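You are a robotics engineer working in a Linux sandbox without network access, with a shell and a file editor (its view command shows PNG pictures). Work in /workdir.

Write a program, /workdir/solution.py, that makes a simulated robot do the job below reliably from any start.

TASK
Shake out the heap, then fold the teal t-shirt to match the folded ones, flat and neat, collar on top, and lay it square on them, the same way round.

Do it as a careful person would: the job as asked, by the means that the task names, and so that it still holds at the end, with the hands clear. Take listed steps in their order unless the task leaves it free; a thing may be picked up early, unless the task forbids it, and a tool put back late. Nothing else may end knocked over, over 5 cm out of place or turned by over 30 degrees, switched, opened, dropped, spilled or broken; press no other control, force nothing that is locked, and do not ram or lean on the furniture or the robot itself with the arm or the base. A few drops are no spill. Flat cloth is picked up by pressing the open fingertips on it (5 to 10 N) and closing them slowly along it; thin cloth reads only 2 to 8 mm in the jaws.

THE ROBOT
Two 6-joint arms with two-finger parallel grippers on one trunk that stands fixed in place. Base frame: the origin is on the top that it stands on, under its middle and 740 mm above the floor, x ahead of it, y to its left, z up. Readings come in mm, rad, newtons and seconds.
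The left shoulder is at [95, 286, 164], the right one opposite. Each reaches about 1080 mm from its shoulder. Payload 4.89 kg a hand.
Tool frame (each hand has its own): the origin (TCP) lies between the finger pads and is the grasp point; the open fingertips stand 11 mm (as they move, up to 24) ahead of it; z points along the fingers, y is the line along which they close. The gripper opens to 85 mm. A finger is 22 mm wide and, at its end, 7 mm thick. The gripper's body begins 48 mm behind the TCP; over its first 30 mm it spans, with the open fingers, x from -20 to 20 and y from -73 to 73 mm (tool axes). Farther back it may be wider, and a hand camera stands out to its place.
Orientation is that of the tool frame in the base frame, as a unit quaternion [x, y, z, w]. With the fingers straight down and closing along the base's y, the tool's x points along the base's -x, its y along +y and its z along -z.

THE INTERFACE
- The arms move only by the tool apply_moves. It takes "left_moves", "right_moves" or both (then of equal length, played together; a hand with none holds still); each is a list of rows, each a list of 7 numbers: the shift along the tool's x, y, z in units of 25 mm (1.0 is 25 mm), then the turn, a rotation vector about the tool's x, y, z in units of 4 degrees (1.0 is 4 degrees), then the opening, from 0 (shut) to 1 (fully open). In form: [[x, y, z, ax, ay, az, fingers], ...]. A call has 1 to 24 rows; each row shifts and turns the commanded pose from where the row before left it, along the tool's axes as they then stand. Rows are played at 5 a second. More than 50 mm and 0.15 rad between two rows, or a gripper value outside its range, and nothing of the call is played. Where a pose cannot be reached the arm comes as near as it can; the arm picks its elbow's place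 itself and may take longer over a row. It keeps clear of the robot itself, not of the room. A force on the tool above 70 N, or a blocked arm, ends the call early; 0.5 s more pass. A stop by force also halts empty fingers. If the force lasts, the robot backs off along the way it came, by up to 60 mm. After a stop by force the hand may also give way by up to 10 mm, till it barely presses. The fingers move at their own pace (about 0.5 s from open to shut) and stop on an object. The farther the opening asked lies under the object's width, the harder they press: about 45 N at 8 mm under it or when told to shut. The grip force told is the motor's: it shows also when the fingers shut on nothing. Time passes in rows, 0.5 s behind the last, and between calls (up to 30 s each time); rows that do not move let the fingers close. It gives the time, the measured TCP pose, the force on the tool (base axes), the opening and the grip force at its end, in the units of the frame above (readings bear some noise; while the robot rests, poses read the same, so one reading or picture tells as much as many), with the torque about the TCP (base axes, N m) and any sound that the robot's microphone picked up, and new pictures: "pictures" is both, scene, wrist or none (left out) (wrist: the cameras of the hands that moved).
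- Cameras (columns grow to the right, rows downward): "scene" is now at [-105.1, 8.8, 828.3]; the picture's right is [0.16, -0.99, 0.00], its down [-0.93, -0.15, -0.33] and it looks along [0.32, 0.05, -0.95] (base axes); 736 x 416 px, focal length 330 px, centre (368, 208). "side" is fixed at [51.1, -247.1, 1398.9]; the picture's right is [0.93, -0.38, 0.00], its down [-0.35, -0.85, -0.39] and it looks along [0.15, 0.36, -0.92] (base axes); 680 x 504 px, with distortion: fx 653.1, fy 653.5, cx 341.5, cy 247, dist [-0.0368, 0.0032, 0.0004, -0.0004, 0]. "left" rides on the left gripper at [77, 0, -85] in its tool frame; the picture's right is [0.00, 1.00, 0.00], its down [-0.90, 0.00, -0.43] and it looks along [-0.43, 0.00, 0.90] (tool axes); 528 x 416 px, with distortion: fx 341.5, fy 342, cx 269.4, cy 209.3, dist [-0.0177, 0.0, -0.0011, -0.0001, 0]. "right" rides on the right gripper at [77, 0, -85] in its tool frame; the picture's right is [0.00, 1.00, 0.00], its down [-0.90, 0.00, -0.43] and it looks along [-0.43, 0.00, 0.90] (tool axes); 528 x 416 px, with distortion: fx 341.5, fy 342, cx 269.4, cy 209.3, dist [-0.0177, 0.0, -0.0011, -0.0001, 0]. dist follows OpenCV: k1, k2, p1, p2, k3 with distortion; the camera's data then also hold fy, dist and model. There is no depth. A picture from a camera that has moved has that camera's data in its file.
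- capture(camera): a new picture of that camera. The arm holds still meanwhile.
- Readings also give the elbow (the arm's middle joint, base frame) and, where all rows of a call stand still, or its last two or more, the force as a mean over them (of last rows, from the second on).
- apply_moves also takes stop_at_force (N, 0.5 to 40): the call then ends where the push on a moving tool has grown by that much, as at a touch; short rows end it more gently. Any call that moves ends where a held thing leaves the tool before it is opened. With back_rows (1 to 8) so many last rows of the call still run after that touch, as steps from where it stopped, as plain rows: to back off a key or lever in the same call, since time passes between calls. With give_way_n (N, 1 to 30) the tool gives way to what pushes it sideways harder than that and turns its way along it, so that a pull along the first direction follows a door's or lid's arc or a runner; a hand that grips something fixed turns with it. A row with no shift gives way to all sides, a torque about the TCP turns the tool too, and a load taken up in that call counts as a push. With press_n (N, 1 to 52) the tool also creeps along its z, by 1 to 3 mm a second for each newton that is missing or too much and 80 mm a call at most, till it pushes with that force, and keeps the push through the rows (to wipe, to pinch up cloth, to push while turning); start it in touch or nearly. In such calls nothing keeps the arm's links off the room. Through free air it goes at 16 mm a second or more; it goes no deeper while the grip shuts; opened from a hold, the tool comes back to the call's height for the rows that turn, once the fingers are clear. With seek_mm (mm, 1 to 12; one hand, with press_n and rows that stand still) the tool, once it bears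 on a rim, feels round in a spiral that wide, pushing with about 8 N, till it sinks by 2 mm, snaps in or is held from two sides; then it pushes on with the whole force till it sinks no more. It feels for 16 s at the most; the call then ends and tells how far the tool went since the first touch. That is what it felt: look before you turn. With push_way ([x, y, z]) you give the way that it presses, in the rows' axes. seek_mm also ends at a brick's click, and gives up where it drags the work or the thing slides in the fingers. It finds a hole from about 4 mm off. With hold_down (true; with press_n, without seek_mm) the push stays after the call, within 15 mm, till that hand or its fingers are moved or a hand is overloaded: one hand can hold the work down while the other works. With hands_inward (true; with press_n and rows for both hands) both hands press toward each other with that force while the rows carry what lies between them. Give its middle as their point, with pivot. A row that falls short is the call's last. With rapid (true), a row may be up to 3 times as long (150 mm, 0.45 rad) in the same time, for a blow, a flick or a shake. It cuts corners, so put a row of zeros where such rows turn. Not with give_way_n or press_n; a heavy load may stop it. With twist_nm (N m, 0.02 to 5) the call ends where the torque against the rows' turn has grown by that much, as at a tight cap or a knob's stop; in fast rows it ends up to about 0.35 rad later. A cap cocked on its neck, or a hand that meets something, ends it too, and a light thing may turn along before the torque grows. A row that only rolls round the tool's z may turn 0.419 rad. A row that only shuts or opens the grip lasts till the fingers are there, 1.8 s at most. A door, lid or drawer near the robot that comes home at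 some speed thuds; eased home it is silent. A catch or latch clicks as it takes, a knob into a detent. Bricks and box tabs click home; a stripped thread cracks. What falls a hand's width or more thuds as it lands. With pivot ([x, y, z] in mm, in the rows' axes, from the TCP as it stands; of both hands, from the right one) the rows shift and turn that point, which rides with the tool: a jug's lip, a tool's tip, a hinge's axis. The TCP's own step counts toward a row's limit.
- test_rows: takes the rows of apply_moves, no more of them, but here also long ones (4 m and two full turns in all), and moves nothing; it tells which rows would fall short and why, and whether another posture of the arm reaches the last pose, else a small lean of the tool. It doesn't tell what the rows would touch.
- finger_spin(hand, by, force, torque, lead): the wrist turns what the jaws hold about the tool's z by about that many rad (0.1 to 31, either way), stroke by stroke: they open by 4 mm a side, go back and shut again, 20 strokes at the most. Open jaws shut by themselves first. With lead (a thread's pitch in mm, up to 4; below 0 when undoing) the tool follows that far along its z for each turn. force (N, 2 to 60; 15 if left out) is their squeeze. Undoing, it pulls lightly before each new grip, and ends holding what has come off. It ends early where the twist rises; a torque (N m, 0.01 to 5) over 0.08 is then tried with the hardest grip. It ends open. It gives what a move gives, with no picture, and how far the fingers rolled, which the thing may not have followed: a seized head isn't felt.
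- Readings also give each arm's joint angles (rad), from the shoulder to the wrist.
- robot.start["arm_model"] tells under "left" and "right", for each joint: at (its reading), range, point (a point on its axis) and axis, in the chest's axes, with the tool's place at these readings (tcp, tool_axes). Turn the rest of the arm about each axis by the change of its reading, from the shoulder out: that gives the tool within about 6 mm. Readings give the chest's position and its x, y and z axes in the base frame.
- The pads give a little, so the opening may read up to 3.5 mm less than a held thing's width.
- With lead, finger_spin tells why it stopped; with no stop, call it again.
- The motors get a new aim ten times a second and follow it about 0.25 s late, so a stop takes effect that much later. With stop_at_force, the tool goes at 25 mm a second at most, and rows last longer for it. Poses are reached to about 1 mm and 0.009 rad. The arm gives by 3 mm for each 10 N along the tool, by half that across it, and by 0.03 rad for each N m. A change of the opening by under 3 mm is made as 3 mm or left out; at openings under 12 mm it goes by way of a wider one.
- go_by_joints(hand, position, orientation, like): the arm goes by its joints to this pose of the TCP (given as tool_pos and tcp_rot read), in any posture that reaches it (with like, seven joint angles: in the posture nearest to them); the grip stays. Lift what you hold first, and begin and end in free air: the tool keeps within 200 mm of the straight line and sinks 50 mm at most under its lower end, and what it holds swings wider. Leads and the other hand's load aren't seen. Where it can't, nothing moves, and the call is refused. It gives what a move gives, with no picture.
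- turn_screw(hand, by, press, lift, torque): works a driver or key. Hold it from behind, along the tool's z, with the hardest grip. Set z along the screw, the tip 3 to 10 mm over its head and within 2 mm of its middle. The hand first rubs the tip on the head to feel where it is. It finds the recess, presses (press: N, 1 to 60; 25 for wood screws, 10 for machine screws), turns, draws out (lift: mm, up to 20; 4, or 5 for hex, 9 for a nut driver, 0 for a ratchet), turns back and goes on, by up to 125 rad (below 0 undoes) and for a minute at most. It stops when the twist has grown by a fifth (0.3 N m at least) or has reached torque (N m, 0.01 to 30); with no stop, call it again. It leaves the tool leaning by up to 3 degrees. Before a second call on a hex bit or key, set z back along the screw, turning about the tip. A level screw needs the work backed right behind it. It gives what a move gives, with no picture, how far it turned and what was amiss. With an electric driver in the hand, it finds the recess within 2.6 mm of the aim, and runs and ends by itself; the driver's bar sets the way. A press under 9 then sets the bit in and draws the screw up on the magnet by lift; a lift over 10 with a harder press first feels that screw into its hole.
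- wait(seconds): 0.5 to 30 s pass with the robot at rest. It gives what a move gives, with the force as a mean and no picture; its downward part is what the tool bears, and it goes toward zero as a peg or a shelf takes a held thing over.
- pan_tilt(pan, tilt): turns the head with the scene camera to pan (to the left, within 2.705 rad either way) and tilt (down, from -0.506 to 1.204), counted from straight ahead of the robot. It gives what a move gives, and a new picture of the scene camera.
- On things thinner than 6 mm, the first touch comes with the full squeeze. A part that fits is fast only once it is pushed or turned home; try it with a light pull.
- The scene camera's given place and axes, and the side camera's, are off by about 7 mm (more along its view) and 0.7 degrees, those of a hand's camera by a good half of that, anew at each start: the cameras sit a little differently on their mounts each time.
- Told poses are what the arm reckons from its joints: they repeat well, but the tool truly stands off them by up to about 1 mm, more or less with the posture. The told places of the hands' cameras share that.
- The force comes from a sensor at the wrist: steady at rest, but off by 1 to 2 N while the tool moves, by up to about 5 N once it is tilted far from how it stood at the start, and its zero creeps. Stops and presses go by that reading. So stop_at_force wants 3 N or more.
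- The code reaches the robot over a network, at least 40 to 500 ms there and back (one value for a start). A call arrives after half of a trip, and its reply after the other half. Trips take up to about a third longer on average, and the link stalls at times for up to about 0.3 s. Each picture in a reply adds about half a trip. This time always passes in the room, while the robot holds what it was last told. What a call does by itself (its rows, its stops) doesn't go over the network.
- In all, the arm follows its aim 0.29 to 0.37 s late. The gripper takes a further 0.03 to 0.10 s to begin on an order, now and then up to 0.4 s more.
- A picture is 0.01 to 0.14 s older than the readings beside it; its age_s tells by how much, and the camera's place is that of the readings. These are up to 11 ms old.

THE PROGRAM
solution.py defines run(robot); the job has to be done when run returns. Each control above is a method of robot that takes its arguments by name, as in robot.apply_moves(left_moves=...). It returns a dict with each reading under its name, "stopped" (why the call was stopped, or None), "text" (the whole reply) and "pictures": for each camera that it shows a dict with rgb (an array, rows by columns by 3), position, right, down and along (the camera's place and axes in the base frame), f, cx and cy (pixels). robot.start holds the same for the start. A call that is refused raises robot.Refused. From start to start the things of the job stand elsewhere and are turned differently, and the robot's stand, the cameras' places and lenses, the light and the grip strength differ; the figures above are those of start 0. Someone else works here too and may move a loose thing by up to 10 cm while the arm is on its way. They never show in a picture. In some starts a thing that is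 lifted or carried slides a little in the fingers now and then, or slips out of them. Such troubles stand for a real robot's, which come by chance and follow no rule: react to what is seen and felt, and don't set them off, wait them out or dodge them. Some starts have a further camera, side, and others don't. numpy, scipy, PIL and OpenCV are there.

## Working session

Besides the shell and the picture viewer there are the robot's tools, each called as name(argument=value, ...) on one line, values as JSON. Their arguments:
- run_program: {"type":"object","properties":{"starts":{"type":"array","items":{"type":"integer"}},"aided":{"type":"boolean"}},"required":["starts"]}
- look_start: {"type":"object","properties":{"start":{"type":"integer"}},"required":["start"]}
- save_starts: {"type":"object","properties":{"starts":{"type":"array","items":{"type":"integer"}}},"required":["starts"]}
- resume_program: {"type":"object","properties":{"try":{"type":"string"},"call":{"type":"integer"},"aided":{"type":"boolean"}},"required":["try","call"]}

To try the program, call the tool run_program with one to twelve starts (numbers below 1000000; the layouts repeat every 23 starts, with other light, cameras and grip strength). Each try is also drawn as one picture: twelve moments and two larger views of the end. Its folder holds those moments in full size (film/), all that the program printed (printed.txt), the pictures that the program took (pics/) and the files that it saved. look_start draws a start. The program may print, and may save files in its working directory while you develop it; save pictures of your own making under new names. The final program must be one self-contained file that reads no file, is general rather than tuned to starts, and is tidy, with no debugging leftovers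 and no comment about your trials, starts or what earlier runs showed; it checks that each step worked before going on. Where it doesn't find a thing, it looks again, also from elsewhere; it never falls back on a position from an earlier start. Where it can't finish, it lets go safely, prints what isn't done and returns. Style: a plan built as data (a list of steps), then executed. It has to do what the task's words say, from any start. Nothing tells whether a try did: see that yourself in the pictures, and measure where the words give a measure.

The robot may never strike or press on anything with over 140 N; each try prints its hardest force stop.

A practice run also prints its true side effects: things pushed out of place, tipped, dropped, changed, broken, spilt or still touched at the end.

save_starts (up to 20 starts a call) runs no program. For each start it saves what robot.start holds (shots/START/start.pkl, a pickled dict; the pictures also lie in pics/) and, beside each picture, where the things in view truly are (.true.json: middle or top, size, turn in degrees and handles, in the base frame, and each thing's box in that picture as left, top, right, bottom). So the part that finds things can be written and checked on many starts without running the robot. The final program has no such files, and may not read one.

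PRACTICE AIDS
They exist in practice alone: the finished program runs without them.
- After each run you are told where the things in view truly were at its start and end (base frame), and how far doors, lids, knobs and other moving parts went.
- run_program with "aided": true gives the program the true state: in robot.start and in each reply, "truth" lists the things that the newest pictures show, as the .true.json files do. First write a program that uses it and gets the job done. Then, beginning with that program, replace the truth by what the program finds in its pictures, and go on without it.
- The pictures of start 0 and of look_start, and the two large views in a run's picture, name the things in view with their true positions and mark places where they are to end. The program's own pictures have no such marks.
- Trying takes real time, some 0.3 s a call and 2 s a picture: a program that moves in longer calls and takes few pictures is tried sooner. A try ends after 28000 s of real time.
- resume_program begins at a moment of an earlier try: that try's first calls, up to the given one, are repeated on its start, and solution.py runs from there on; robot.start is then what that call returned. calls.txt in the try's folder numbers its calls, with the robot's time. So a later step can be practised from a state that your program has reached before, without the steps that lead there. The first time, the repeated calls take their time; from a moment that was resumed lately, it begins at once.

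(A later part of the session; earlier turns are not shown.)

View /workdir/dev/a.png

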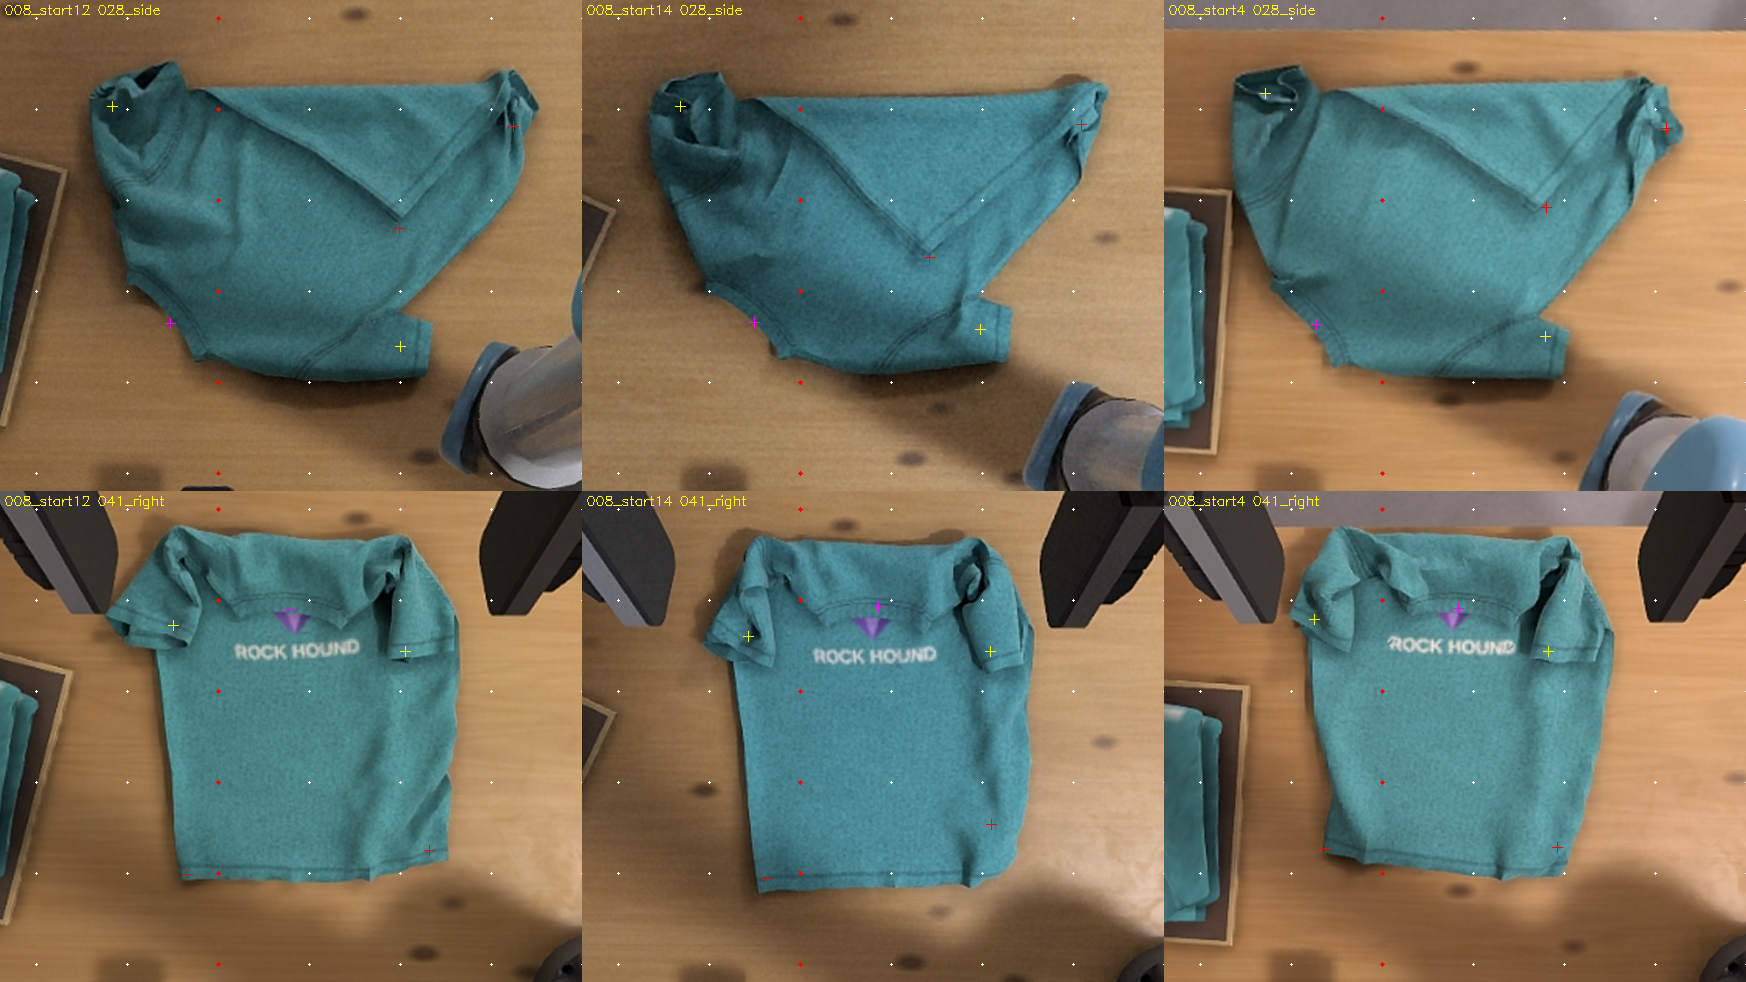

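```bash
cd /workdir && ls -la . src dev runs && cat src/a_kin.py
```

```text
.:
total 60
drwxr-xr-x  9 agent agent  4096 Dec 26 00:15 .
drwxr-xr-x 22 root  root   4096 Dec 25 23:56 ..
drwxr-xr-x  2 agent agent  4096 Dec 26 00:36 __pycache__
drwxr-xr-x  2 agent agent  4096 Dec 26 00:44 dev
drwxr-xr-x  2 agent agent  4096 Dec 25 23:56 pics
drwxr-xr-x 30 agent agent  4096 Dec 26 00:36 runs
drwxr-xr-x 30 agent agent  4096 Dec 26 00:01 shots
-rw-r--r--  1 agent agent 23558 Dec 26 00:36 solution.py
drwxr-xr-x  2 agent agent  4096 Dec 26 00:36 src
drwxr-xr-x  3 agent agent  4096 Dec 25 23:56 start0

dev:
total 15732
drwxr-xr-x 2 agent agent    4096 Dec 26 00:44 .
drwxr-xr-x 9 agent agent    4096 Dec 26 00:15 ..
-rw-r--r-- 1 agent agent 2146727 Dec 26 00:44 a.png
-rw-r--r-- 1 agent agent 3749223 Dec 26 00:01 b.png
-rw-r--r-- 1 agent agent    3424 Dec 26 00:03 base.py
-rw-r--r-- 1 agent agent    1570 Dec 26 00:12 caps.py
-rw-r--r-- 1 agent agent    1655 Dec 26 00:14 dbg.py
-rw-r--r-- 1 agent agent     599 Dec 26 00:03 e1.py
-rw-r--r-- 1 agent agent    1934 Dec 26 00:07 e2.py
-rw-r--r-- 1 agent agent    2122 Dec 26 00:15 e3.py
-rw-r--r-- 1 agent agent    3355 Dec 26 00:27 e4.py
-rw-r--r-- 1 agent agent    3886 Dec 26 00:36 e5.py
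-rw-r--r-- 1 agent agent    2140 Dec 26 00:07 kin.py
-rwxr-xr-x 1 agent agent     129 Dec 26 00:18 mk.sh
-rw-r--r-- 1 agent agent    2138 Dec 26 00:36 mock.py
-rw-r--r-- 1 agent agent     815 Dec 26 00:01 mont.py
-rw-r--r-- 1 agent agent 5101691 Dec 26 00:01 o0.png
-rw-r--r-- 1 agent agent 5023479 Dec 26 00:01 o1.png
-rw-r--r-- 1 agent agent    1375 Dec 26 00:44 oshow.py
-rw-r--r-- 1 agent agent     960 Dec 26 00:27 show.py
-rw-r--r-- 1 agent agent    1382 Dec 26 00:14 t1.py
-rw-r--r-- 1 agent agent     203 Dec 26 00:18 tail.py
-rw-r--r-- 1 agent agent    1264 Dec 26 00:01 util.py

runs:
total 120
drwxr-xr-x 30 agent agent 4096 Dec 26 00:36 .
drwxr-xr-x  9 agent agent 4096 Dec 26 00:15 ..
drwxr-xr-x  4 agent agent 4096 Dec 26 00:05 003_start11
drwxr-xr-x  4 agent agent 4096 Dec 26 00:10 004_start11
drwxr-xr-x  4 agent agent 4096 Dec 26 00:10 004_start17
drwxr-xr-x  4 agent agent 4096 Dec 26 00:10 004_start6
drwxr-xr-x  4 agent agent 4096 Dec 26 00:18 005_start11
drwxr-xr-x  4 agent agent 4096 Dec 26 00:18 005_start12
drwxr-xr-x  4 agent agent 4096 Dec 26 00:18 005_start14
drwxr-xr-x  4 agent agent 4096 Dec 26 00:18 005_start16
drwxr-xr-x  4 agent agent 4096 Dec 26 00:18 005_start18
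drwxr-xr-x  4 agent agent 4096 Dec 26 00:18 005_start20
drwxr-xr-x  4 agent agent 4096 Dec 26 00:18 005_start21
drwxr-xr-x  4 agent agent 4096 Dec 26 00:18 005_start4
drwxr-xr-x  4 agent agent 4096 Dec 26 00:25 006_start11
drwxr-xr-x  4 agent agent 4096 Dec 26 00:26 006_start12
drwxr-xr-x  4 agent agent 4096 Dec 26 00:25 006_start14
drwxr-xr-x  4 agent agent 4096 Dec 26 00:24 006_start18
drwxr-xr-x  4 agent agent 4096 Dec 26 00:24 006_start4
drwxr-xr-x  4 agent agent 4096 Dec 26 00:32 007_start11
drwxr-xr-x  4 agent agent 4096 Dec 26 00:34 007_start12
drwxr-xr-x  4 agent agent 4096 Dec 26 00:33 007_start14
drwxr-xr-x  4 agent agent 4096 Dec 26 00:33 007_start18
drwxr-xr-x  4 agent agent 4096 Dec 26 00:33 007_start4
drwxr-xr-x  4 agent agent 4096 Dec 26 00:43 008_start11
drwxr-xr-x  4 agent agent 4096 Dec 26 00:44 008_start12
drwxr-xr-x  4 agent agent 4096 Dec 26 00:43 008_start14
drwxr-xr-x  4 agent agent 4096 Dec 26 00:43 008_start18
drwxr-xr-x  4 agent agent 4096 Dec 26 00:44 008_start20
drwxr-xr-x  4 agent agent 4096 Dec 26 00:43 008_start4

src:
total 28
drwxr-xr-x 2 agent agent 4096 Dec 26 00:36 .
drwxr-xr-x 9 agent agent 4096 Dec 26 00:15 ..
-rw-r--r-- 1 agent agent 6567 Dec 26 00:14 a_kin.py
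-rw-r--r-- 1 agent agent 7972 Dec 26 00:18 b_move.py
-rw-r--r-- 1 agent agent 3275 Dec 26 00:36 c_hold.py
import itertools

import cv2
import numpy as np
from scipy import ndimage, optimize
from scipy.spatial.transform import Rotation

# ---------------------------------------------------------------- geometry

HANDS = ("left", "right")
OTHER = {"left": "right", "right": "left"}
SIDE = {"left": 1.0, "right": -1.0}
UP = np.array([0.0, 0.0, 1.0])


def unit(v):
    v = np.asarray(v, float)
    return v / np.maximum(np.linalg.norm(v, axis=-1, keepdims=True), 1e-9)


def norm(v):
    return np.linalg.norm(v, axis=-1)


def heading(angle):
    return np.array([np.cos(angle), np.sin(angle)])


def bearing(v):
    return float(np.arctan2(v[1], v[0]))


def perp(v):
    return np.array([-v[1], v[0]])


def wrap(angle):
    return (angle + np.pi) % (2 * np.pi) - np.pi


def at(xy, z):
    return np.array([xy[0], xy[1], z], float)


def spin(vector):
    return Rotation.from_rotvec(vector).as_matrix()


def fingers_down(yaw, lean=0.0, toward=0.0):
    """Tool axes with the camera on the side opposite to yaw, the fingers leaning toward a bearing."""
    upright = spin(UP * yaw) @ np.diag([-1.0, 1.0, -1.0])
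    return spin(lean * np.array([np.sin(toward), -np.cos(toward), 0.0])) @ upright


# ---------------------------------------------------------------- the arms' model

UPPER_ARM, FOREARM, WRIST_OFFSET, WRIST_LINK, TOOL_LENGTH = 425.0, 392.0, 134.0, 100.0, 242.0
SHOULDER = {hand: np.array([60.0, 420.0 * SIDE[hand], 164.0]) for hand in HANDS}
JOINT_LOW = np.array([-2.967, -1.658, 0.035, -1.152, -2.967, -3.054])
JOINT_HIGH = np.array([2.967, 1.955, 2.862, 4.765, 2.967, 3.054])
LINK_RADII = np.array([68, 62, 52, 62, 45, 46, 46, 46, 27, 20, 12], float)
MAST = (np.array([[0, 0, 0], [40, 0, 165], [0, 0, 170], [-130, -30, 830]], float),
        np.array([[0, 0, 160], [-70, 0, 165], [-120, 0, 780], [-130, 30, 830]], float),
        np.array([42, 36, 24, 65], float))


def arm_plane(hand, yaw):
    zero = np.zeros_like(yaw)
    ahead = np.stack([np.cos(yaw), np.sin(yaw), zero], -1)
    return ahead, SIDE[hand] * np.stack([np.sin(yaw), -np.cos(yaw), zero], -1)


def forward(hand, q):
    """Tool places, tool axes and link capsules for rows of six joint angles."""
    q = np.atleast_2d(q)
    ahead, inward = arm_plane(hand, -SIDE[hand] * q[:, 0])

    def tilted(angle):
        return np.sin(angle)[:, None] * ahead + np.cos(angle)[:, None] * UP

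    base = SHOULDER[hand] + 0 * ahead
    elbow = base + UPPER_ARM * tilted(q[:, 1])
    wrist1 = elbow + FOREARM * tilted(q[:, 1] + q[:, 2])
    pitch = q[:, 1] + q[:, 2] - q[:, 3]
    link = tilted(pitch + np.pi / 2)
    wrist2 = wrist1 + WRIST_OFFSET * inward
    wrist3 = wrist2 + WRIST_LINK * link
    z = -np.sin(q[:, 4:5]) * tilted(pitch) + np.cos(q[:, 4:5]) * inward
    roll = -SIDE[hand] * q[:, 5:6]
    x = -np.cos(roll) * link - np.sin(roll) * np.cross(z, link)
    y = np.cross(z, x)
    tcp = wrist3 + TOOL_LENGTH * z
    ends = [(base * [1, 1, 0], base + 30 * UP), (base, base + 150 * inward),
            (base + 138 * inward, elbow + 138 * inward), (elbow + 153 * inward, elbow + 7 * inward),
            (elbow + 7 * inward, wrist1 + 7 * inward), (wrist1 - 10 * inward, wrist2),
            (wrist2 - 15 * link, wrist3), (wrist3 - 15 * z, tcp - 115 * z),
            (tcp - 45 * y - 58 * z, tcp + 45 * y - 58 * z), (tcp + 30 * x - 120 * z, tcp + 78 * x - 90 * z),
            (tcp - 50 * z, tcp + 8 * z)]
    links = (np.stack([a for a, _ in ends], 1), np.stack([b for _, b in ends], 1), LINK_RADII)
    return tcp, np.stack([x, y, z], -1), links


def inverse(hand, places, axes):
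    """Joint angles (elbow up, wrist unflipped) for tool poses; NaN where out of reach."""
    places, axes = np.reshape(places, (-1, 3)), np.reshape(axes, (-1, 3, 3))
    side, z = SIDE[hand], axes[:, :, 2]
    w = places - TOOL_LENGTH * z - SHOULDER[hand]
    with np.errstate(invalid="ignore"):
        yaw = np.arctan2(w[:, 1], w[:, 0]) + side * np.arcsin(WRIST_OFFSET / norm(w[:, :2]))
        ahead, inward = arm_plane(hand, yaw)
        swing = np.arccos(np.clip((z * inward).sum(1), -1, 1))
        pitch = np.arctan2(-(z * ahead).sum(1), -z[:, 2])
        link = np.cos(pitch)[:, None] * ahead - np.sin(pitch)[:, None] * UP
        out = (w * ahead).sum(1) - WRIST_LINK * np.cos(pitch)
        high = w[:, 2] + WRIST_LINK * np.sin(pitch)
        elbow = np.arccos((out ** 2 + high ** 2 - UPPER_ARM ** 2 - FOREARM ** 2) / (2 * UPPER_ARM * FOREARM))
        lift = np.arctan2(out, high) - np.arctan2(FOREARM * np.sin(elbow), UPPER_ARM + FOREARM * np.cos(elbow))
        x = axes[:, :, 0]
        roll = np.arctan2(-(x * np.cross(z, link)).sum(1), -(x * link).sum(1))
    return np.stack([-side * yaw, lift, elbow, lift + elbow - pitch, swing, -side * roll], 1)


def part(links, index):
    return links[0][..., index, :], links[1][..., index, :], links[2][index]


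def gap(first, second):
    """Least distance between two sets of capsules, for each row of poses."""
    p, d1 = first[0][..., :, None, :], (first[1] - first[0])[..., :, None, :]
    q, d2 = second[0][..., None, :, :], (second[1] - second[0])[..., None, :, :]
    r = p - q

    def dot(u, v):
        return np.einsum("...i,...i->...", u, v)

    a, e, b, c, f = dot(d1, d1) + 1e-6, dot(d2, d2) + 1e-6, dot(d1, d2), dot(d1, r), dot(d2, r)
    s = np.clip((b * f - c * e) / np.maximum(a * e - b * b, 1e-6), 0, 1)
    t = np.clip((b * s + f) / e, 0, 1)
    s = np.clip((b * t - c) / a, 0, 1)
    apart = norm(r + s[..., None] * d1 - t[..., None] * d2) - first[2][:, None] - second[2][None, :]
    return apart.min((-1, -2))


def own_room(hand, q):
    """Room (mm) that an arm has to the mast, itself, the table and its joints' ends; below 0 it has none."""
    q = np.atleast_2d(q)
    valid = np.isfinite(q).all(1)
    q = np.where(valid[:, None], q, 0.0)
    links = forward(hand, q)[2]
    lowest = np.minimum(links[0][:, 3:10, 2], links[1][:, 3:10, 2]) - LINK_RADII[3:10]
    joints = np.minimum(q - JOINT_LOW, JOINT_HIGH - q).min(1)
    room = np.min([gap(part(links, slice(2, 11)), MAST),
                   gap(part(links, slice(5, 11)), part(links, slice(0, 3))),
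                   gap(part(links, slice(8, 11)), part(links, slice(4, 5))),
                   lowest[:, :4].min(1) - 50, lowest[:, 4:].min(1) + 25,
                   400 * (joints - 0.04), 300 * (q[:, 2] - 0.25), 200 * (np.sin(q[:, 4]) - 0.25)], 0)
    return np.where(valid, room, -1e3)


def room_between(left_q, right_q):
    left, right = (forward(hand, np.nan_to_num(q))[2] for hand, q in zip(HANDS, (left_q, right_q)))
    return gap(left, right)
```

```bash
cd /workdir && cat src/b_move.py src/c_hold.py
```

```text
# ---------------------------------------------------------------- moving

ROW_MM, ROW_RAD, ROWS_A_CALL = 48.0, 0.145, 24
LEAST_ROOM = 8.0


class Trouble(Exception):
    """A step did not work out; the plan goes on from what is seen then."""


def blend(start, end, shares):
    """Poses on the straight way between two poses."""
    turn = Rotation.from_matrix(start[1].T @ end[1]).as_rotvec()
    shares = np.asarray(shares, float)[:, None]
    return start[0] + shares * (end[0] - start[0]), start[1] @ spin(shares * turn)


def steps_of(track):
    places, axes = track
    turns = Rotation.from_matrix(np.swapaxes(axes[:-1], 1, 2) @ axes[1:]).as_rotvec()
    return np.einsum("nji,nj->ni", axes[:-1], np.diff(places, axis=0)), turns


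def through(poses, samples=12):
    """A finely sampled track through poses, straight from each to the next."""
    shares = np.arange(1, samples + 1) / samples
    legs = [blend(a, b, shares) for a, b in zip(poses, poses[1:])]
    return (np.concatenate([[poses[0][0]]] + [leg[0] for leg in legs]),
            np.concatenate([[poses[0][1]]] + [leg[1] for leg in legs]))


def paced(tracks, row_mm, row_rad):
    """The tracks cut into rows that take each hand no faster than asked."""
    effort = 1e-6
    for track in tracks.values():
        shifts, turns = steps_of(track)
        effort = np.maximum(effort, np.maximum(norm(shifts) / row_mm, norm(turns) / row_rad))
    time = np.concatenate([[0], np.cumsum(effort)])
    marks = np.interp(np.linspace(0, time[-1], int(np.ceil(time[-1])) + 1), time, np.arange(len(time)))
    index = np.minimum(marks.astype(int), len(time) - 2)
    share = (marks - index)[:, None]
    result = {}
    for hand, (places, axes) in tracks.items():
        turns = steps_of((places, axes))[1][index]
        result[hand] = (places[index] + share * (places[index + 1] - places[index]), axes[index] @ spin(share * turns))
    return result


class Arms:
    """Both arms: readings, checked moves and pictures."""

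    def __init__(self, robot):
        self.robot, self.now = robot, robot.start
        self.opening = {hand: 0.0 if self.width(hand) < 20 else min(1.0, self.width(hand) / 85) for hand in HANDS}
        self.dice = np.random.default_rng(0)

    def place(self, hand):
        return np.array(self.now[hand + "_tool_pos"], float)

    def axes(self, hand):
        return Rotation.from_quat(self.now[hand + "_tcp_rot"]).as_matrix()

    def pose(self, hand):
        return self.place(hand), self.axes(hand)

    def joints(self, hand):
        return np.delete(np.array(self.now[hand + "_joint angles"], float), 2)

    def width(self, hand):
        return self.now[hand + "_width"]

    def force(self, hand):
        return np.array(self.now[hand + "_ft_force"], float)

    def call(self, control, **arguments):
        self.now = {**self.now, **getattr(self.robot, control)(**arguments)}
        return self.now

    def picture(self, camera):
        return self.call("capture", camera=camera)["pictures"][camera]

    def room(self, joint_tracks):
        """Least room along joint tracks; an arm without one stands still."""
        q = {hand: np.atleast_2d(joint_tracks.get(hand, self.joints(hand))) for hand in HANDS}
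        room = room_between(q["left"], q["right"])
        for hand, track in joint_tracks.items():
            room = np.minimum(room, own_room(hand, track))
            if len(q[hand]) > 1 and not np.abs(np.diff(q[hand], axis=0)).max() < 2.0:
                return -1e3
        if len(room) > 2 and room[0] > -100:
            room = room + max(0.0, 2 * LEAST_ROOM - room[0]) * np.linspace(1, 0, len(room))
        return float(room.min())

    def track_room(self, tracks):
        return self.room({hand: inverse(hand, *track) for hand, track in tracks.items()})

    def play(self, tracks, opening=None, speed=240.0, rest=0, **options):
        """Plays tracks that begin at the hands' present poses, at a speed in mm a second."""
        pace = speed / 5
        rows = {}
        for hand, track in paced(tracks, pace, ROW_RAD * max(1.0, pace / ROW_MM)).items():
            shifts, turns = steps_of(track)
            self.opening[hand] = (opening or {}).get(hand, self.opening[hand])
            steps = np.vstack([np.hstack([shifts / 25, np.degrees(turns) / 4]), np.zeros((rest, 6))])
            rows[hand] = np.hstack([steps, np.full((len(steps), 1), self.opening[hand])])
        if pace > ROW_MM:
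            options["rapid"] = True
        return self.send(rows, **options)

    def send(self, rows, **options):
        count = len(next(iter(rows.values())))
        for chunk in np.array_split(np.arange(count), -(-count // ROWS_A_CALL)):
            self.call("apply_moves", **{hand + "_moves": np.asarray(rows[hand], float)[chunk].tolist() for hand in rows},
                      **options)
            if self.now["stopped"]:
                break
        for hand in rows:
            self.opening[hand] = float(rows[hand][-1][6])
        return self.now["stopped"]

    def lines(self, ways):
        return {hand: through([self.pose(hand)] + list(poses)) for hand, poses in ways.items()}

    def go(self, ways, **options):
        """Takes each hand straight through its list of poses."""
        tracks = self.lines(ways)
        if self.track_room(tracks) < 0:
            raise Trouble("no room for the arms on this way")
        return self.play(tracks, **options)

    def shift(self, offsets, **options):
        return self.go({hand: [(self.place(hand) + offset, self.axes(hand))] for hand, offset in offsets.items()},
                       **options)

    def grip(self, openings, rows=1, **options):
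        return self.send({hand: [[0] * 6 + [opening]] * rows for hand, opening in openings.items()}, **options)

    def free_way(self, goals, floor, keep_off=None):
        """Joint tracks to the goal poses, with the tools above a floor and clear of the capsules keep_off."""
        ends = {hand: (self.joints(hand), inverse(hand, *goal)[0]) for hand, goal in goals.items()}
        if not all(np.isfinite(end).all() for _, end in ends.values()):
            raise Trouble("a pose is out of reach")
        share = np.linspace(0, 1, 25)[:, None]
        best = (-1e9, None)
        for attempt in range(160):
            tracks, room = {}, 1e3
            for hand, (start, end) in ends.items():
                reach = min(attempt, 60) / 60 * np.array([0.7, 0.5, 0.6, 0.6, 0.5, 0.0])
                timing = share ** np.exp(self.dice.normal() * min(attempt, 20) / 40)
                tracks[hand] = start + timing * (end - start) + np.sin(np.pi * share) * self.dice.normal(size=6) * reach
                places, _, links = forward(hand, tracks[hand])
                limit = np.minimum(floor, np.minimum(places[0, 2] + norm(places[:, :2] - places[0, :2]),
                                                     places[-1, 2] + norm(places[:, :2] - places[-1, :2])))
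                room = min(room, (places[:, 2] - limit).min() + 32)
                if keep_off is not None:
                    off = gap(part(links, slice(3, 11)), keep_off)
                    room = min(room, off.min() + max(0.0, 25 - min(off[0], off[-1])))
            if room > best[0]:
                room = min(room, self.room(tracks))
            if room > best[0]:
                best = (room, tracks)
            if best[0] > 20 - attempt / 5 and best[0] > 0:
                return best[1]
        raise Trouble("no free way for the arms")

    def travel(self, goals, floor=120.0, keep_off=None, speed=500.0, **options):
        """Takes the hands to poses by a free way in joint space."""
        tracks = {}
        for hand, q in self.free_way(goals, floor, keep_off).items():
            places, axes, _ = forward(hand, q)
            places[0], axes[0] = self.pose(hand)
            tracks[hand] = (places, axes)
        if self.play(tracks, speed=speed, **options):
            raise Trouble("an arm was stopped on its way")


# ---------------------------------------------------------------- poses by the fingertips

TIP_AHEAD = 22.0
LEANS = np.array([[0.0, 0.0]] + [size * heading(k * np.pi / 4) for size in (0.17, 0.34, 0.52, 0.7, 0.87) for k in range(8)])


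def leaning(yaw, leans):
    """Tool axes for a yaw and lean vectors; a lean vector points where the fingers point, its length is the angle."""
    leans = np.atleast_2d(leans)
    return spin(np.stack([leans[:, 1], -leans[:, 0], 0 * leans[:, 0]], 1)) @ fingers_down(yaw)


def choices(hand, tip, yaw, lean, offsets, keep_off=None):
    """Poses near the wished one that put the fingertips at a point, with their joint angles and costs."""
    axes = leaning(yaw, np.asarray(lean, float) + offsets)
    places = np.asarray(tip, float) - TIP_AHEAD * axes[:, :, 2]
    q = inverse(hand, places, axes)
    room = own_room(hand, q)
    if keep_off is not None:
        room = np.minimum(room, gap(part(forward(hand, np.nan_to_num(q))[2], slice(3, 10)), keep_off) + 15)
    return places, axes, q, norm(offsets) + shortfall(room)


def shortfall(room):
    return np.maximum(0, 28 - room) / 25 + 10 * (room < LEAST_ROOM)


def settle_poses(wishes, others=None, offsets=None, keep_off=None):
    """The best poses for wishes {hand: (tip, yaw, lean)} and their cost; 10 or more means that none fits."""
    found = {}
    for hand, wish in wishes.items():
        options = choices(hand, *wish, LEANS if offsets is None else offsets[hand], keep_off)
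        best = np.argsort(options[3])[:14 if len(wishes) == 2 else None]
        found[hand] = [column[best] for column in options]
    for hand, q in (others or {}).items():
        found.setdefault(hand, [None, None, q[None], np.zeros(1)])
    if len(found) == 1:
        (hand, options), = found.items()
        return {hand: (options[0][0], options[1][0])}, float(options[3][0])
    left, right = (forward(hand, np.nan_to_num(found[hand][2]))[2] for hand in HANDS)
    apart = gap(part((left[0][:, None], left[1][:, None], left[2]), slice(3, 11)), part(right, slice(3, 11)))
    cost = found["left"][3][:, None] + found["right"][3][None] + shortfall(apart)
    index = dict(zip(HANDS, np.unravel_index(np.argmin(cost), cost.shape)))
    return {hand: (found[hand][0][index[hand]], found[hand][1][index[hand]]) for hand in wishes}, float(cost.min())


class Hands(Arms):
    """Moves told by where the fingertips go."""

    def tip(self, hand):
        return self.place(hand) + TIP_AHEAD * self.axes(hand)[:, 2]

    def yaw(self, hand):
        axes = self.axes(hand)
        swing = np.cross(axes[:, 2], -UP)
        upright = spin(unit(swing) * np.arctan2(norm(swing), -axes[2, 2])) @ axes
        return bearing(-upright[:, 0])

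    def poses_for(self, wishes, **options):
        poses, cost = settle_poses(wishes, {hand: self.joints(hand) for hand in HANDS}, **options)
        if cost >= 10:
            raise Trouble("no room for the arms there")
        return poses

    def carry(self, ways, **options):
        """Takes the fingertips straight through lists of (tip, yaw, lean)."""
        stations = [self.poses_for(dict(zip(ways, wishes))) for wishes in zip(*ways.values())]
        return self.go({hand: [station[hand] for station in stations] for hand in ways}, **options)
```

```bash
cd /workdir && cat dev/e5.py dev/dbg.py dev/tail.py dev/mk.sh dev/util.py dev/show.py dev/oshow.py dev/mock.py
```

```text
D = np.radians
def tipz(w): return 24 - 13 * (w / 85) ** 2.2
def goodyaw(h, xy, yaw):
    want = bearing(np.asarray(xy) - SHOULDER[h][:2]) + SIDE[h] * 0.3
    return yaw if abs(wrap(yaw - want)) <= np.pi / 2 else yaw + np.pi
def pinch(A, spots, w=45, press=7, close=1, pics=False):
    spots = {h: (xy, goodyaw(h, xy, y)) for h, (xy, y) in spots.items()}
    offs = {h: np.outer([0, .15, -.15, .3, -.3], heading(y)) for h, (xy, y) in spots.items()}
    low = A.poses_for({h: (at(xy, 6), y, (0, 0)) for h, (xy, y) in spots.items()}, offsets=offs)
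    A.travel({h: (p + 50 * UP, R) for h, (p, R) in low.items()}, opening={h: w / 85 for h in spots})
    A.go({h: [low[h]] for h in spots})
    A.send({h: [[0] * 6 + [w / 85]] * 2 + [[0] * 6 + [w / 85 * (1 - k / close)] for k in range(1, close + 1)] for h in spots}, press_n=press)
def corners(A, tilt=1.05):
    A.call("pan_tilt", pan=0, tilt=tilt); return np.array(truth(A.now)["own_corners"])
def park(A, hands=HANDS):
    A.travel({h: (at((560, 520 * SIDE[h]), 300), fingers_down(0)) for h in hands}, opening={h: 1 for h in hands})
def inl(h, a): return np.array([0.3, -SIDE[h]]) * a
def lay(A, x0, x1, drop, yaws):
    y = {h: A.tip(h)[1] - 3 * SIDE[h] for h in HANDS}; s = np.sign(x1 - x0)
    A.carry({h: [(at((x0, y[h]), drop + 10), yaws[h], inl(h, .2)), (at((x0 + 0.45 * (x1 - x0), y[h]), 0.4 * drop), yaws[h], inl(h, .2)), (at((x1, y[h]), 14), yaws[h], inl(h, .1) + [-0.5 * s, 0])] for h in HANDS})
def release(A):
    A.grip({h: 0.4 for h in HANDS})
    A.shift({h: 60 * UP - 50 * A.axes(h)[:, 2] for h in HANDS}, speed=400); park(A)
def run(robot):
    A = Hands(robot); c = np.array(truth(robot.start)["centre"][:2]); C = np.array([340., -80.])
    A.travel({"right": (at(c, 120), fingers_down(0.8)), "left": (at((520, 330), 300), fingers_down(-0.5))}, opening={"right": 0.45})
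    A.shift({"right": -60 * UP}); A.grip({"right": 0})
    hold = "right"
    for k in range(2):
        free = OTHER[hold]; d = np.array([0.3, 0.95 * SIDE[hold]]); T = C - 60 * d; yw = -0.8 * SIDE[hold]
        A.carry({hold: [(at(T, 400), yw, inl(hold, .2)), (at(T, 590), yw, inl(hold, .4))]}, speed=450)
        P = corners(A, 0.7); i = np.argmin(P[:, 2]) if k == 0 else np.argmin(P[:2, 2]); length = 590 - P[i, 2]; log("length", length)
        A.carry({hold: [(at(T, length - 10), yw, inl(hold, .3)), (at(T + 200 * d, length - 200), yw, inl(hold, .3))]})
        P = corners(A)
        pinch(A, {free: (P[i, :2] + 8 * d, bearing(d) + np.pi / 2 * (k == 1))})
        if k == 0:
            A.send({free: [[0, 0, -1.8, 0, 0, 0, 0]] * 3, hold: [[0] * 6 + [1]] * 3})
            A.travel({hold: (at(C + [150, 380 * SIDE[hold]], 330), fingers_down(-0.5 * SIDE[hold]))})
            hold = free
    yaws = {h: A.yaw(h) for h in HANDS}
    A.carry({h: [(at((330, -80 + (length / 2 - 45) * SIDE[h]), 380), yaws[h], inl(h, .3))] for h in HANDS}, speed=350)
    A.shift({h: [0, 50 * SIDE[h], 0] for h in HANDS}, stop_at_force=3, speed=50); log("span", norm(A.tip("left") - A.tip("right")))
    P = corners(A, 0.8)
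    lay(A, 200, 500, 320, yaws); release(A)
    P = corners(A); A.picture("side"); N = np.array(truth(A.now)["neck"][:2]); cen = np.array(truth(A.now)["centre"][:2])
    S = sorted(P[2:, :2], key=lambda p: -p[1]); spots = {}
    for h, s in zip(HANDS, S):
        spots[h] = ((s + N) / 2 + 5 * unit(cen - N), bearing(s - N))
    pinch(A, spots, w=55)
    sep = A.tip("left") - A.tip("right"); turn = np.pi / 2 - bearing(sep); yaws = {h: A.yaw(h) + turn for h in HANDS}; half = norm(sep) / 2
    A.carry({h: [(A.tip(h) + 150 * UP, A.yaw(h), inl(h, .1)), (at((330, -80 + half * SIDE[h]), 480), yaws[h], inl(h, .3))] for h in HANDS}, speed=350)
    P = corners(A, 0.75)
    lay(A, 130, 560, 420, yaws); release(A)
    corners(A); A.picture("side")
    A.travel({"right": (at((420, -80), 480), fingers_down(0, D(-25), 0))}); A.picture("right")

import time as _time, pickle as _pickle
_T0 = _time.time(); _LOG = open("log.txt", "w"); _N = [0]
def log(*a):
    print(*[np.round(x, 1).tolist() if isinstance(x, np.ndarray) else round(x, 2) if isinstance(x, float) else x for x in a], file=_LOG, flush=True)
_call = Arms.call
def _logged(self, control, **arguments):
    import sys
    r = _call(self, control, **arguments); _N[0] += 1
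    f = sys._getframe(1); names = []
    while f and len(names) < 6:
        if f.f_code.co_name not in ("send", "play", "run", "<module>", "picture", "<dictcomp>", "<listcomp>"): names.append(f.f_code.co_name)
        if f.f_code.co_name == "run": break
        f = f.f_back
    s = f"#{_N[0]} t={r['clock']:.1f} real={_time.time()-_T0:.0f} cpu={_time.process_time():.1f} {control} {arguments.get('camera','')} {'<'.join(names[:3])}"
    if control != "capture":
        for h in HANDS:
            if h + "_moves" in arguments or control == "wait":
                s += f" | {h[0]} {np.round(r[h+'_tool_pos']).astype(int).tolist()} F{r[h+'_ft_force']} w{r[h+'_width']}"
    if r["stopped"]: s += " STOP " + r["stopped"][:90]
    log(s)
    for c, p in (r.get("pictures") or {}).items():
        _pickle.dump(dict(p, state={k: v for k, v in r.items() if k not in ("pictures", "text")}), open(f"p{_N[0]:03d}_{c}.pkl", "wb"))
    t = truth(r)
    if t and r.get("pictures"): log("     truth", t["own_corners"], "neck", t["neck"], "open", t["lies_open"], "top", t["top_z"])
    return r
Arms.call = _logged
def truth(r, name="teal t-shirt"):
    T = r.get("truth") or []
    for t in (T if isinstance(T, list) else T["things"]):
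        if t["name"] == name: return t

_run = run
def run(robot):
    try:
        _run(robot)
    except Exception:
        import traceback
        log(traceback.format_exc()); print("EXC", traceback.format_exc().strip().splitlines()[-1])
#!/bin/bash
cd /workdir; cat src/[a-y]_*.py dev/dbg.py "$@" dev/tail.py > solution.py; python3 -m py_compile solution.py && date
import numpy as np, cv2, pickle, json
def project(cam,P):
    P=np.asarray(P,float)
    d=P-np.asarray(cam['position'],float)
    z=d@np.asarray(cam['along']); x=d@np.asarray(cam['right'])/z; y=d@np.asarray(cam['down'])/z
    if 'dist' in cam:
        k1,k2,p1,p2,k3=cam['dist']; r2=x*x+y*y; s=1+k1*r2+k2*r2*r2+k3*r2**3
        x,y=x*s+2*p1*x*y+p2*(r2+2*x*x), y*s+p1*(r2+2*y*y)+2*p2*x*y
        bad=r2>2
    else: bad=np.zeros_like(z,bool)
    u=cam['f']*x+cam['cx']; v=cam.get('fy',cam['f'])*y+cam['cy']
    bad|=z<1
    return np.stack([np.where(bad,-1e4,u),np.where(bad,-1e4,v)],-1)
def ortho(cam,z=0,x0=-300,x1=900,y0=-800,y1=800,res=2.5,grid=True):
    xs=np.arange(x1,x0,-res); ys=np.arange(y1,y0,-res)
    X,Y=np.meshgrid(xs,ys,indexing='ij')
    uv=project(cam,np.stack([X,Y,np.full_like(X,z)],-1)).astype(np.float32)
    im=cv2.remap(cam['rgb'],uv[...,0],uv[...,1],cv2.INTER_CUBIC)[...,::-1].copy()
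    if grid:
        for x in range(-1000,1001,100):
            for y in range(-1000,1001,100):
                cv2.circle(im,(int(round((y1-y)/res)),int(round((x1-x)/res))),2 if x*y==0 else 1,(0,0,255) if x*y==0 else (255,255,255),-1)
    return im
def loadpic(f):
    c=json.load(open(f[:-4]+'.json')); c['rgb']=cv2.imread(f)[...,::-1].copy(); return c
import sys,glob,pickle,cv2,re,os
sys.path.insert(0,'/workdir/dev')
from mont import mont
# usage: show.py cols scale run:calls ...   calls: comma list or a-b
cols,scale=int(sys.argv[1]),float(sys.argv[2]); ims=[];labs=[]
for spec in sys.argv[3:]:
    run,calls=spec.split(':')
    for d in sorted(glob.glob('/workdir/runs/'+run)):
        fs=sorted(glob.glob(d+'/p[0-9]*.pkl'))
        sel=[]
        for c in calls.split(','):
            if c.startswith('-'): sel+=fs[int(c):][:1]; continue
            m=re.match(r'(\d+)(?:-(\d+))?([a-z]*)',c); a=int(m[1]); b=int(m[2] or a)
            sel+=[f for f in fs if a<=int(os.path.basename(f)[1:4])<=b and m[3] in os.path.basename(f)[4:]]
        for f in sel:
            im=pickle.load(open(f,'rb'))['rgb'][...,::-1]
            if im.shape[1]>700: im=im[:,104:632]
            ims.append(im.copy()); labs.append(os.path.basename(d)+' '+os.path.basename(f)[1:-4])
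mont(ims,'/workdir/dev/a.png',cols,scale,labs)
import sys,glob,pickle,cv2,re,os
sys.path.insert(0,'/workdir/dev')
from mont import mont; from util import *
# usage: oshow.py cols res x0,x1,y0,y1 run:calls ...
cols,res=int(sys.argv[1]),float(sys.argv[2]); x0,x1,y0,y1=map(float,sys.argv[3].split(',')); ims=[];labs=[]
for spec in sys.argv[4:]:
    run,calls=spec.split(':')
    for d in sorted(glob.glob('/workdir/runs/'+run)):
        fs=sorted(glob.glob(d+'/p[0-9]*.pkl')); sel=[]
        for c in calls.split(','):
            if c.startswith('-'): sel+=fs[int(c):][:1]; continue
            m=re.match(r'(\d+)(?:-(\d+))?([a-z]*)',c); a=int(m[1]); b=int(m[2] or a)
            sel+=[f for f in fs if a<=int(os.path.basename(f)[1:4])<=b and m[3] in os.path.basename(f)[4:]]
        for f in sel:
            p=pickle.load(open(f,'rb')); im=ortho(p,float(os.environ.get('Z',5)),x0,x1,y0,y1,res)
            T=p['state'].get('truth') or []
            for t in (T if isinstance(T,list) else T['things']):
                if t['name']=='teal t-shirt':
                    for k,P in enumerate(t['own_corners']+[t['neck']]):
                        cv2.drawMarker(im,(int((y1-P[1])/res),int((x1-P[0])/res)),[(0,0,255),(0,0,255),(0,255,255),(0,255,255),(255,0,255)][k],cv2.MARKER_CROSS,10,1)
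            ims.append(im); labs.append(os.path.basename(d)+' '+os.path.basename(f)[1:-4])
mont(ims,'/workdir/dev/a.png',cols,1,labs)
"""Kinematic stand-in for the robot: checks that a program's calls are well formed and feasible."""
import sys, os, pickle, json, runpy, numpy as np
sys.path.insert(0,'/workdir/src')
from a_kin import *
class Mock:
    class Refused(Exception): pass
    def __init__(s, n, truths=None):
        s.start=pickle.load(open(f'/workdir/shots/{n}/start.pkl','rb')); s.st=dict(s.start); s.truths=truths or []
        s.start['truth']=json.load(open(f'/workdir/shots/{n}/pics/000_scene.true.json'))['things']; s.st['truth']=s.start['truth']
    def out(s,**k): return {**s.st,'pictures':{},**k}
    def apply_moves(s,**k):
        lim=3 if k.get('rapid') else 1
        for h in HANDS:
            rows=k.get(h+'_moves')
            if not rows: continue
            assert len(rows)<=24
            p=np.array(s.st[h+'_tool_pos'],float); R=Rotation.from_quat(s.st[h+'_tcp_rot']).as_matrix()
            for r in rows:
                r=np.array(r); assert norm(r[:3])*25<=50*lim and np.radians(norm(r[3:6])*4)<=0.15*lim and 0<=r[6]<=1, r
                p=p+R@r[:3]*25; R=R@spin(np.radians(r[3:6]*4))
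            q=inverse(h,p,R)[0]
            s.st.update({h+'_tool_pos':p.tolist(),h+'_tcp_rot':Rotation.from_matrix(R).as_quat().tolist(),h+'_joint angles':np.insert(q,2,0).tolist(),h+'_width':max(4.5,85*rows[-1][6])})
            n=len(rows)
        s.st['clock']+=0.7+0.2*n
        return s.out()
    def capture(s,camera): return {'pictures':{camera:s.start['pictures'][camera]},'stopped':None}
    def pan_tilt(s,pan,tilt):
        s.st['clock']+=1.4
        if s.truths:
            c,nk=s.truths.pop(0); s.st['truth']=[dict(name='teal t-shirt',own_corners=c,neck=nk,centre=np.mean(c,0).tolist(),lies_open=0,top_z=0)]
        return s.out(pictures={'scene':s.start['pictures']['scene']})
    def wait(s,seconds): s.st['clock']+=seconds; return s.out()
if __name__=='__main__':
    os.makedirs('/tmp/mock',exist_ok=True); os.chdir('/tmp/mock')
    T=eval(open(sys.argv[2]).read()) if len(sys.argv)>2 else None
    runpy.run_path('/workdir/solution.py')['run'](Mock(int(sys.argv[1]),T))
    print(''.join(open('log.txt').readlines()[-12:]))
```

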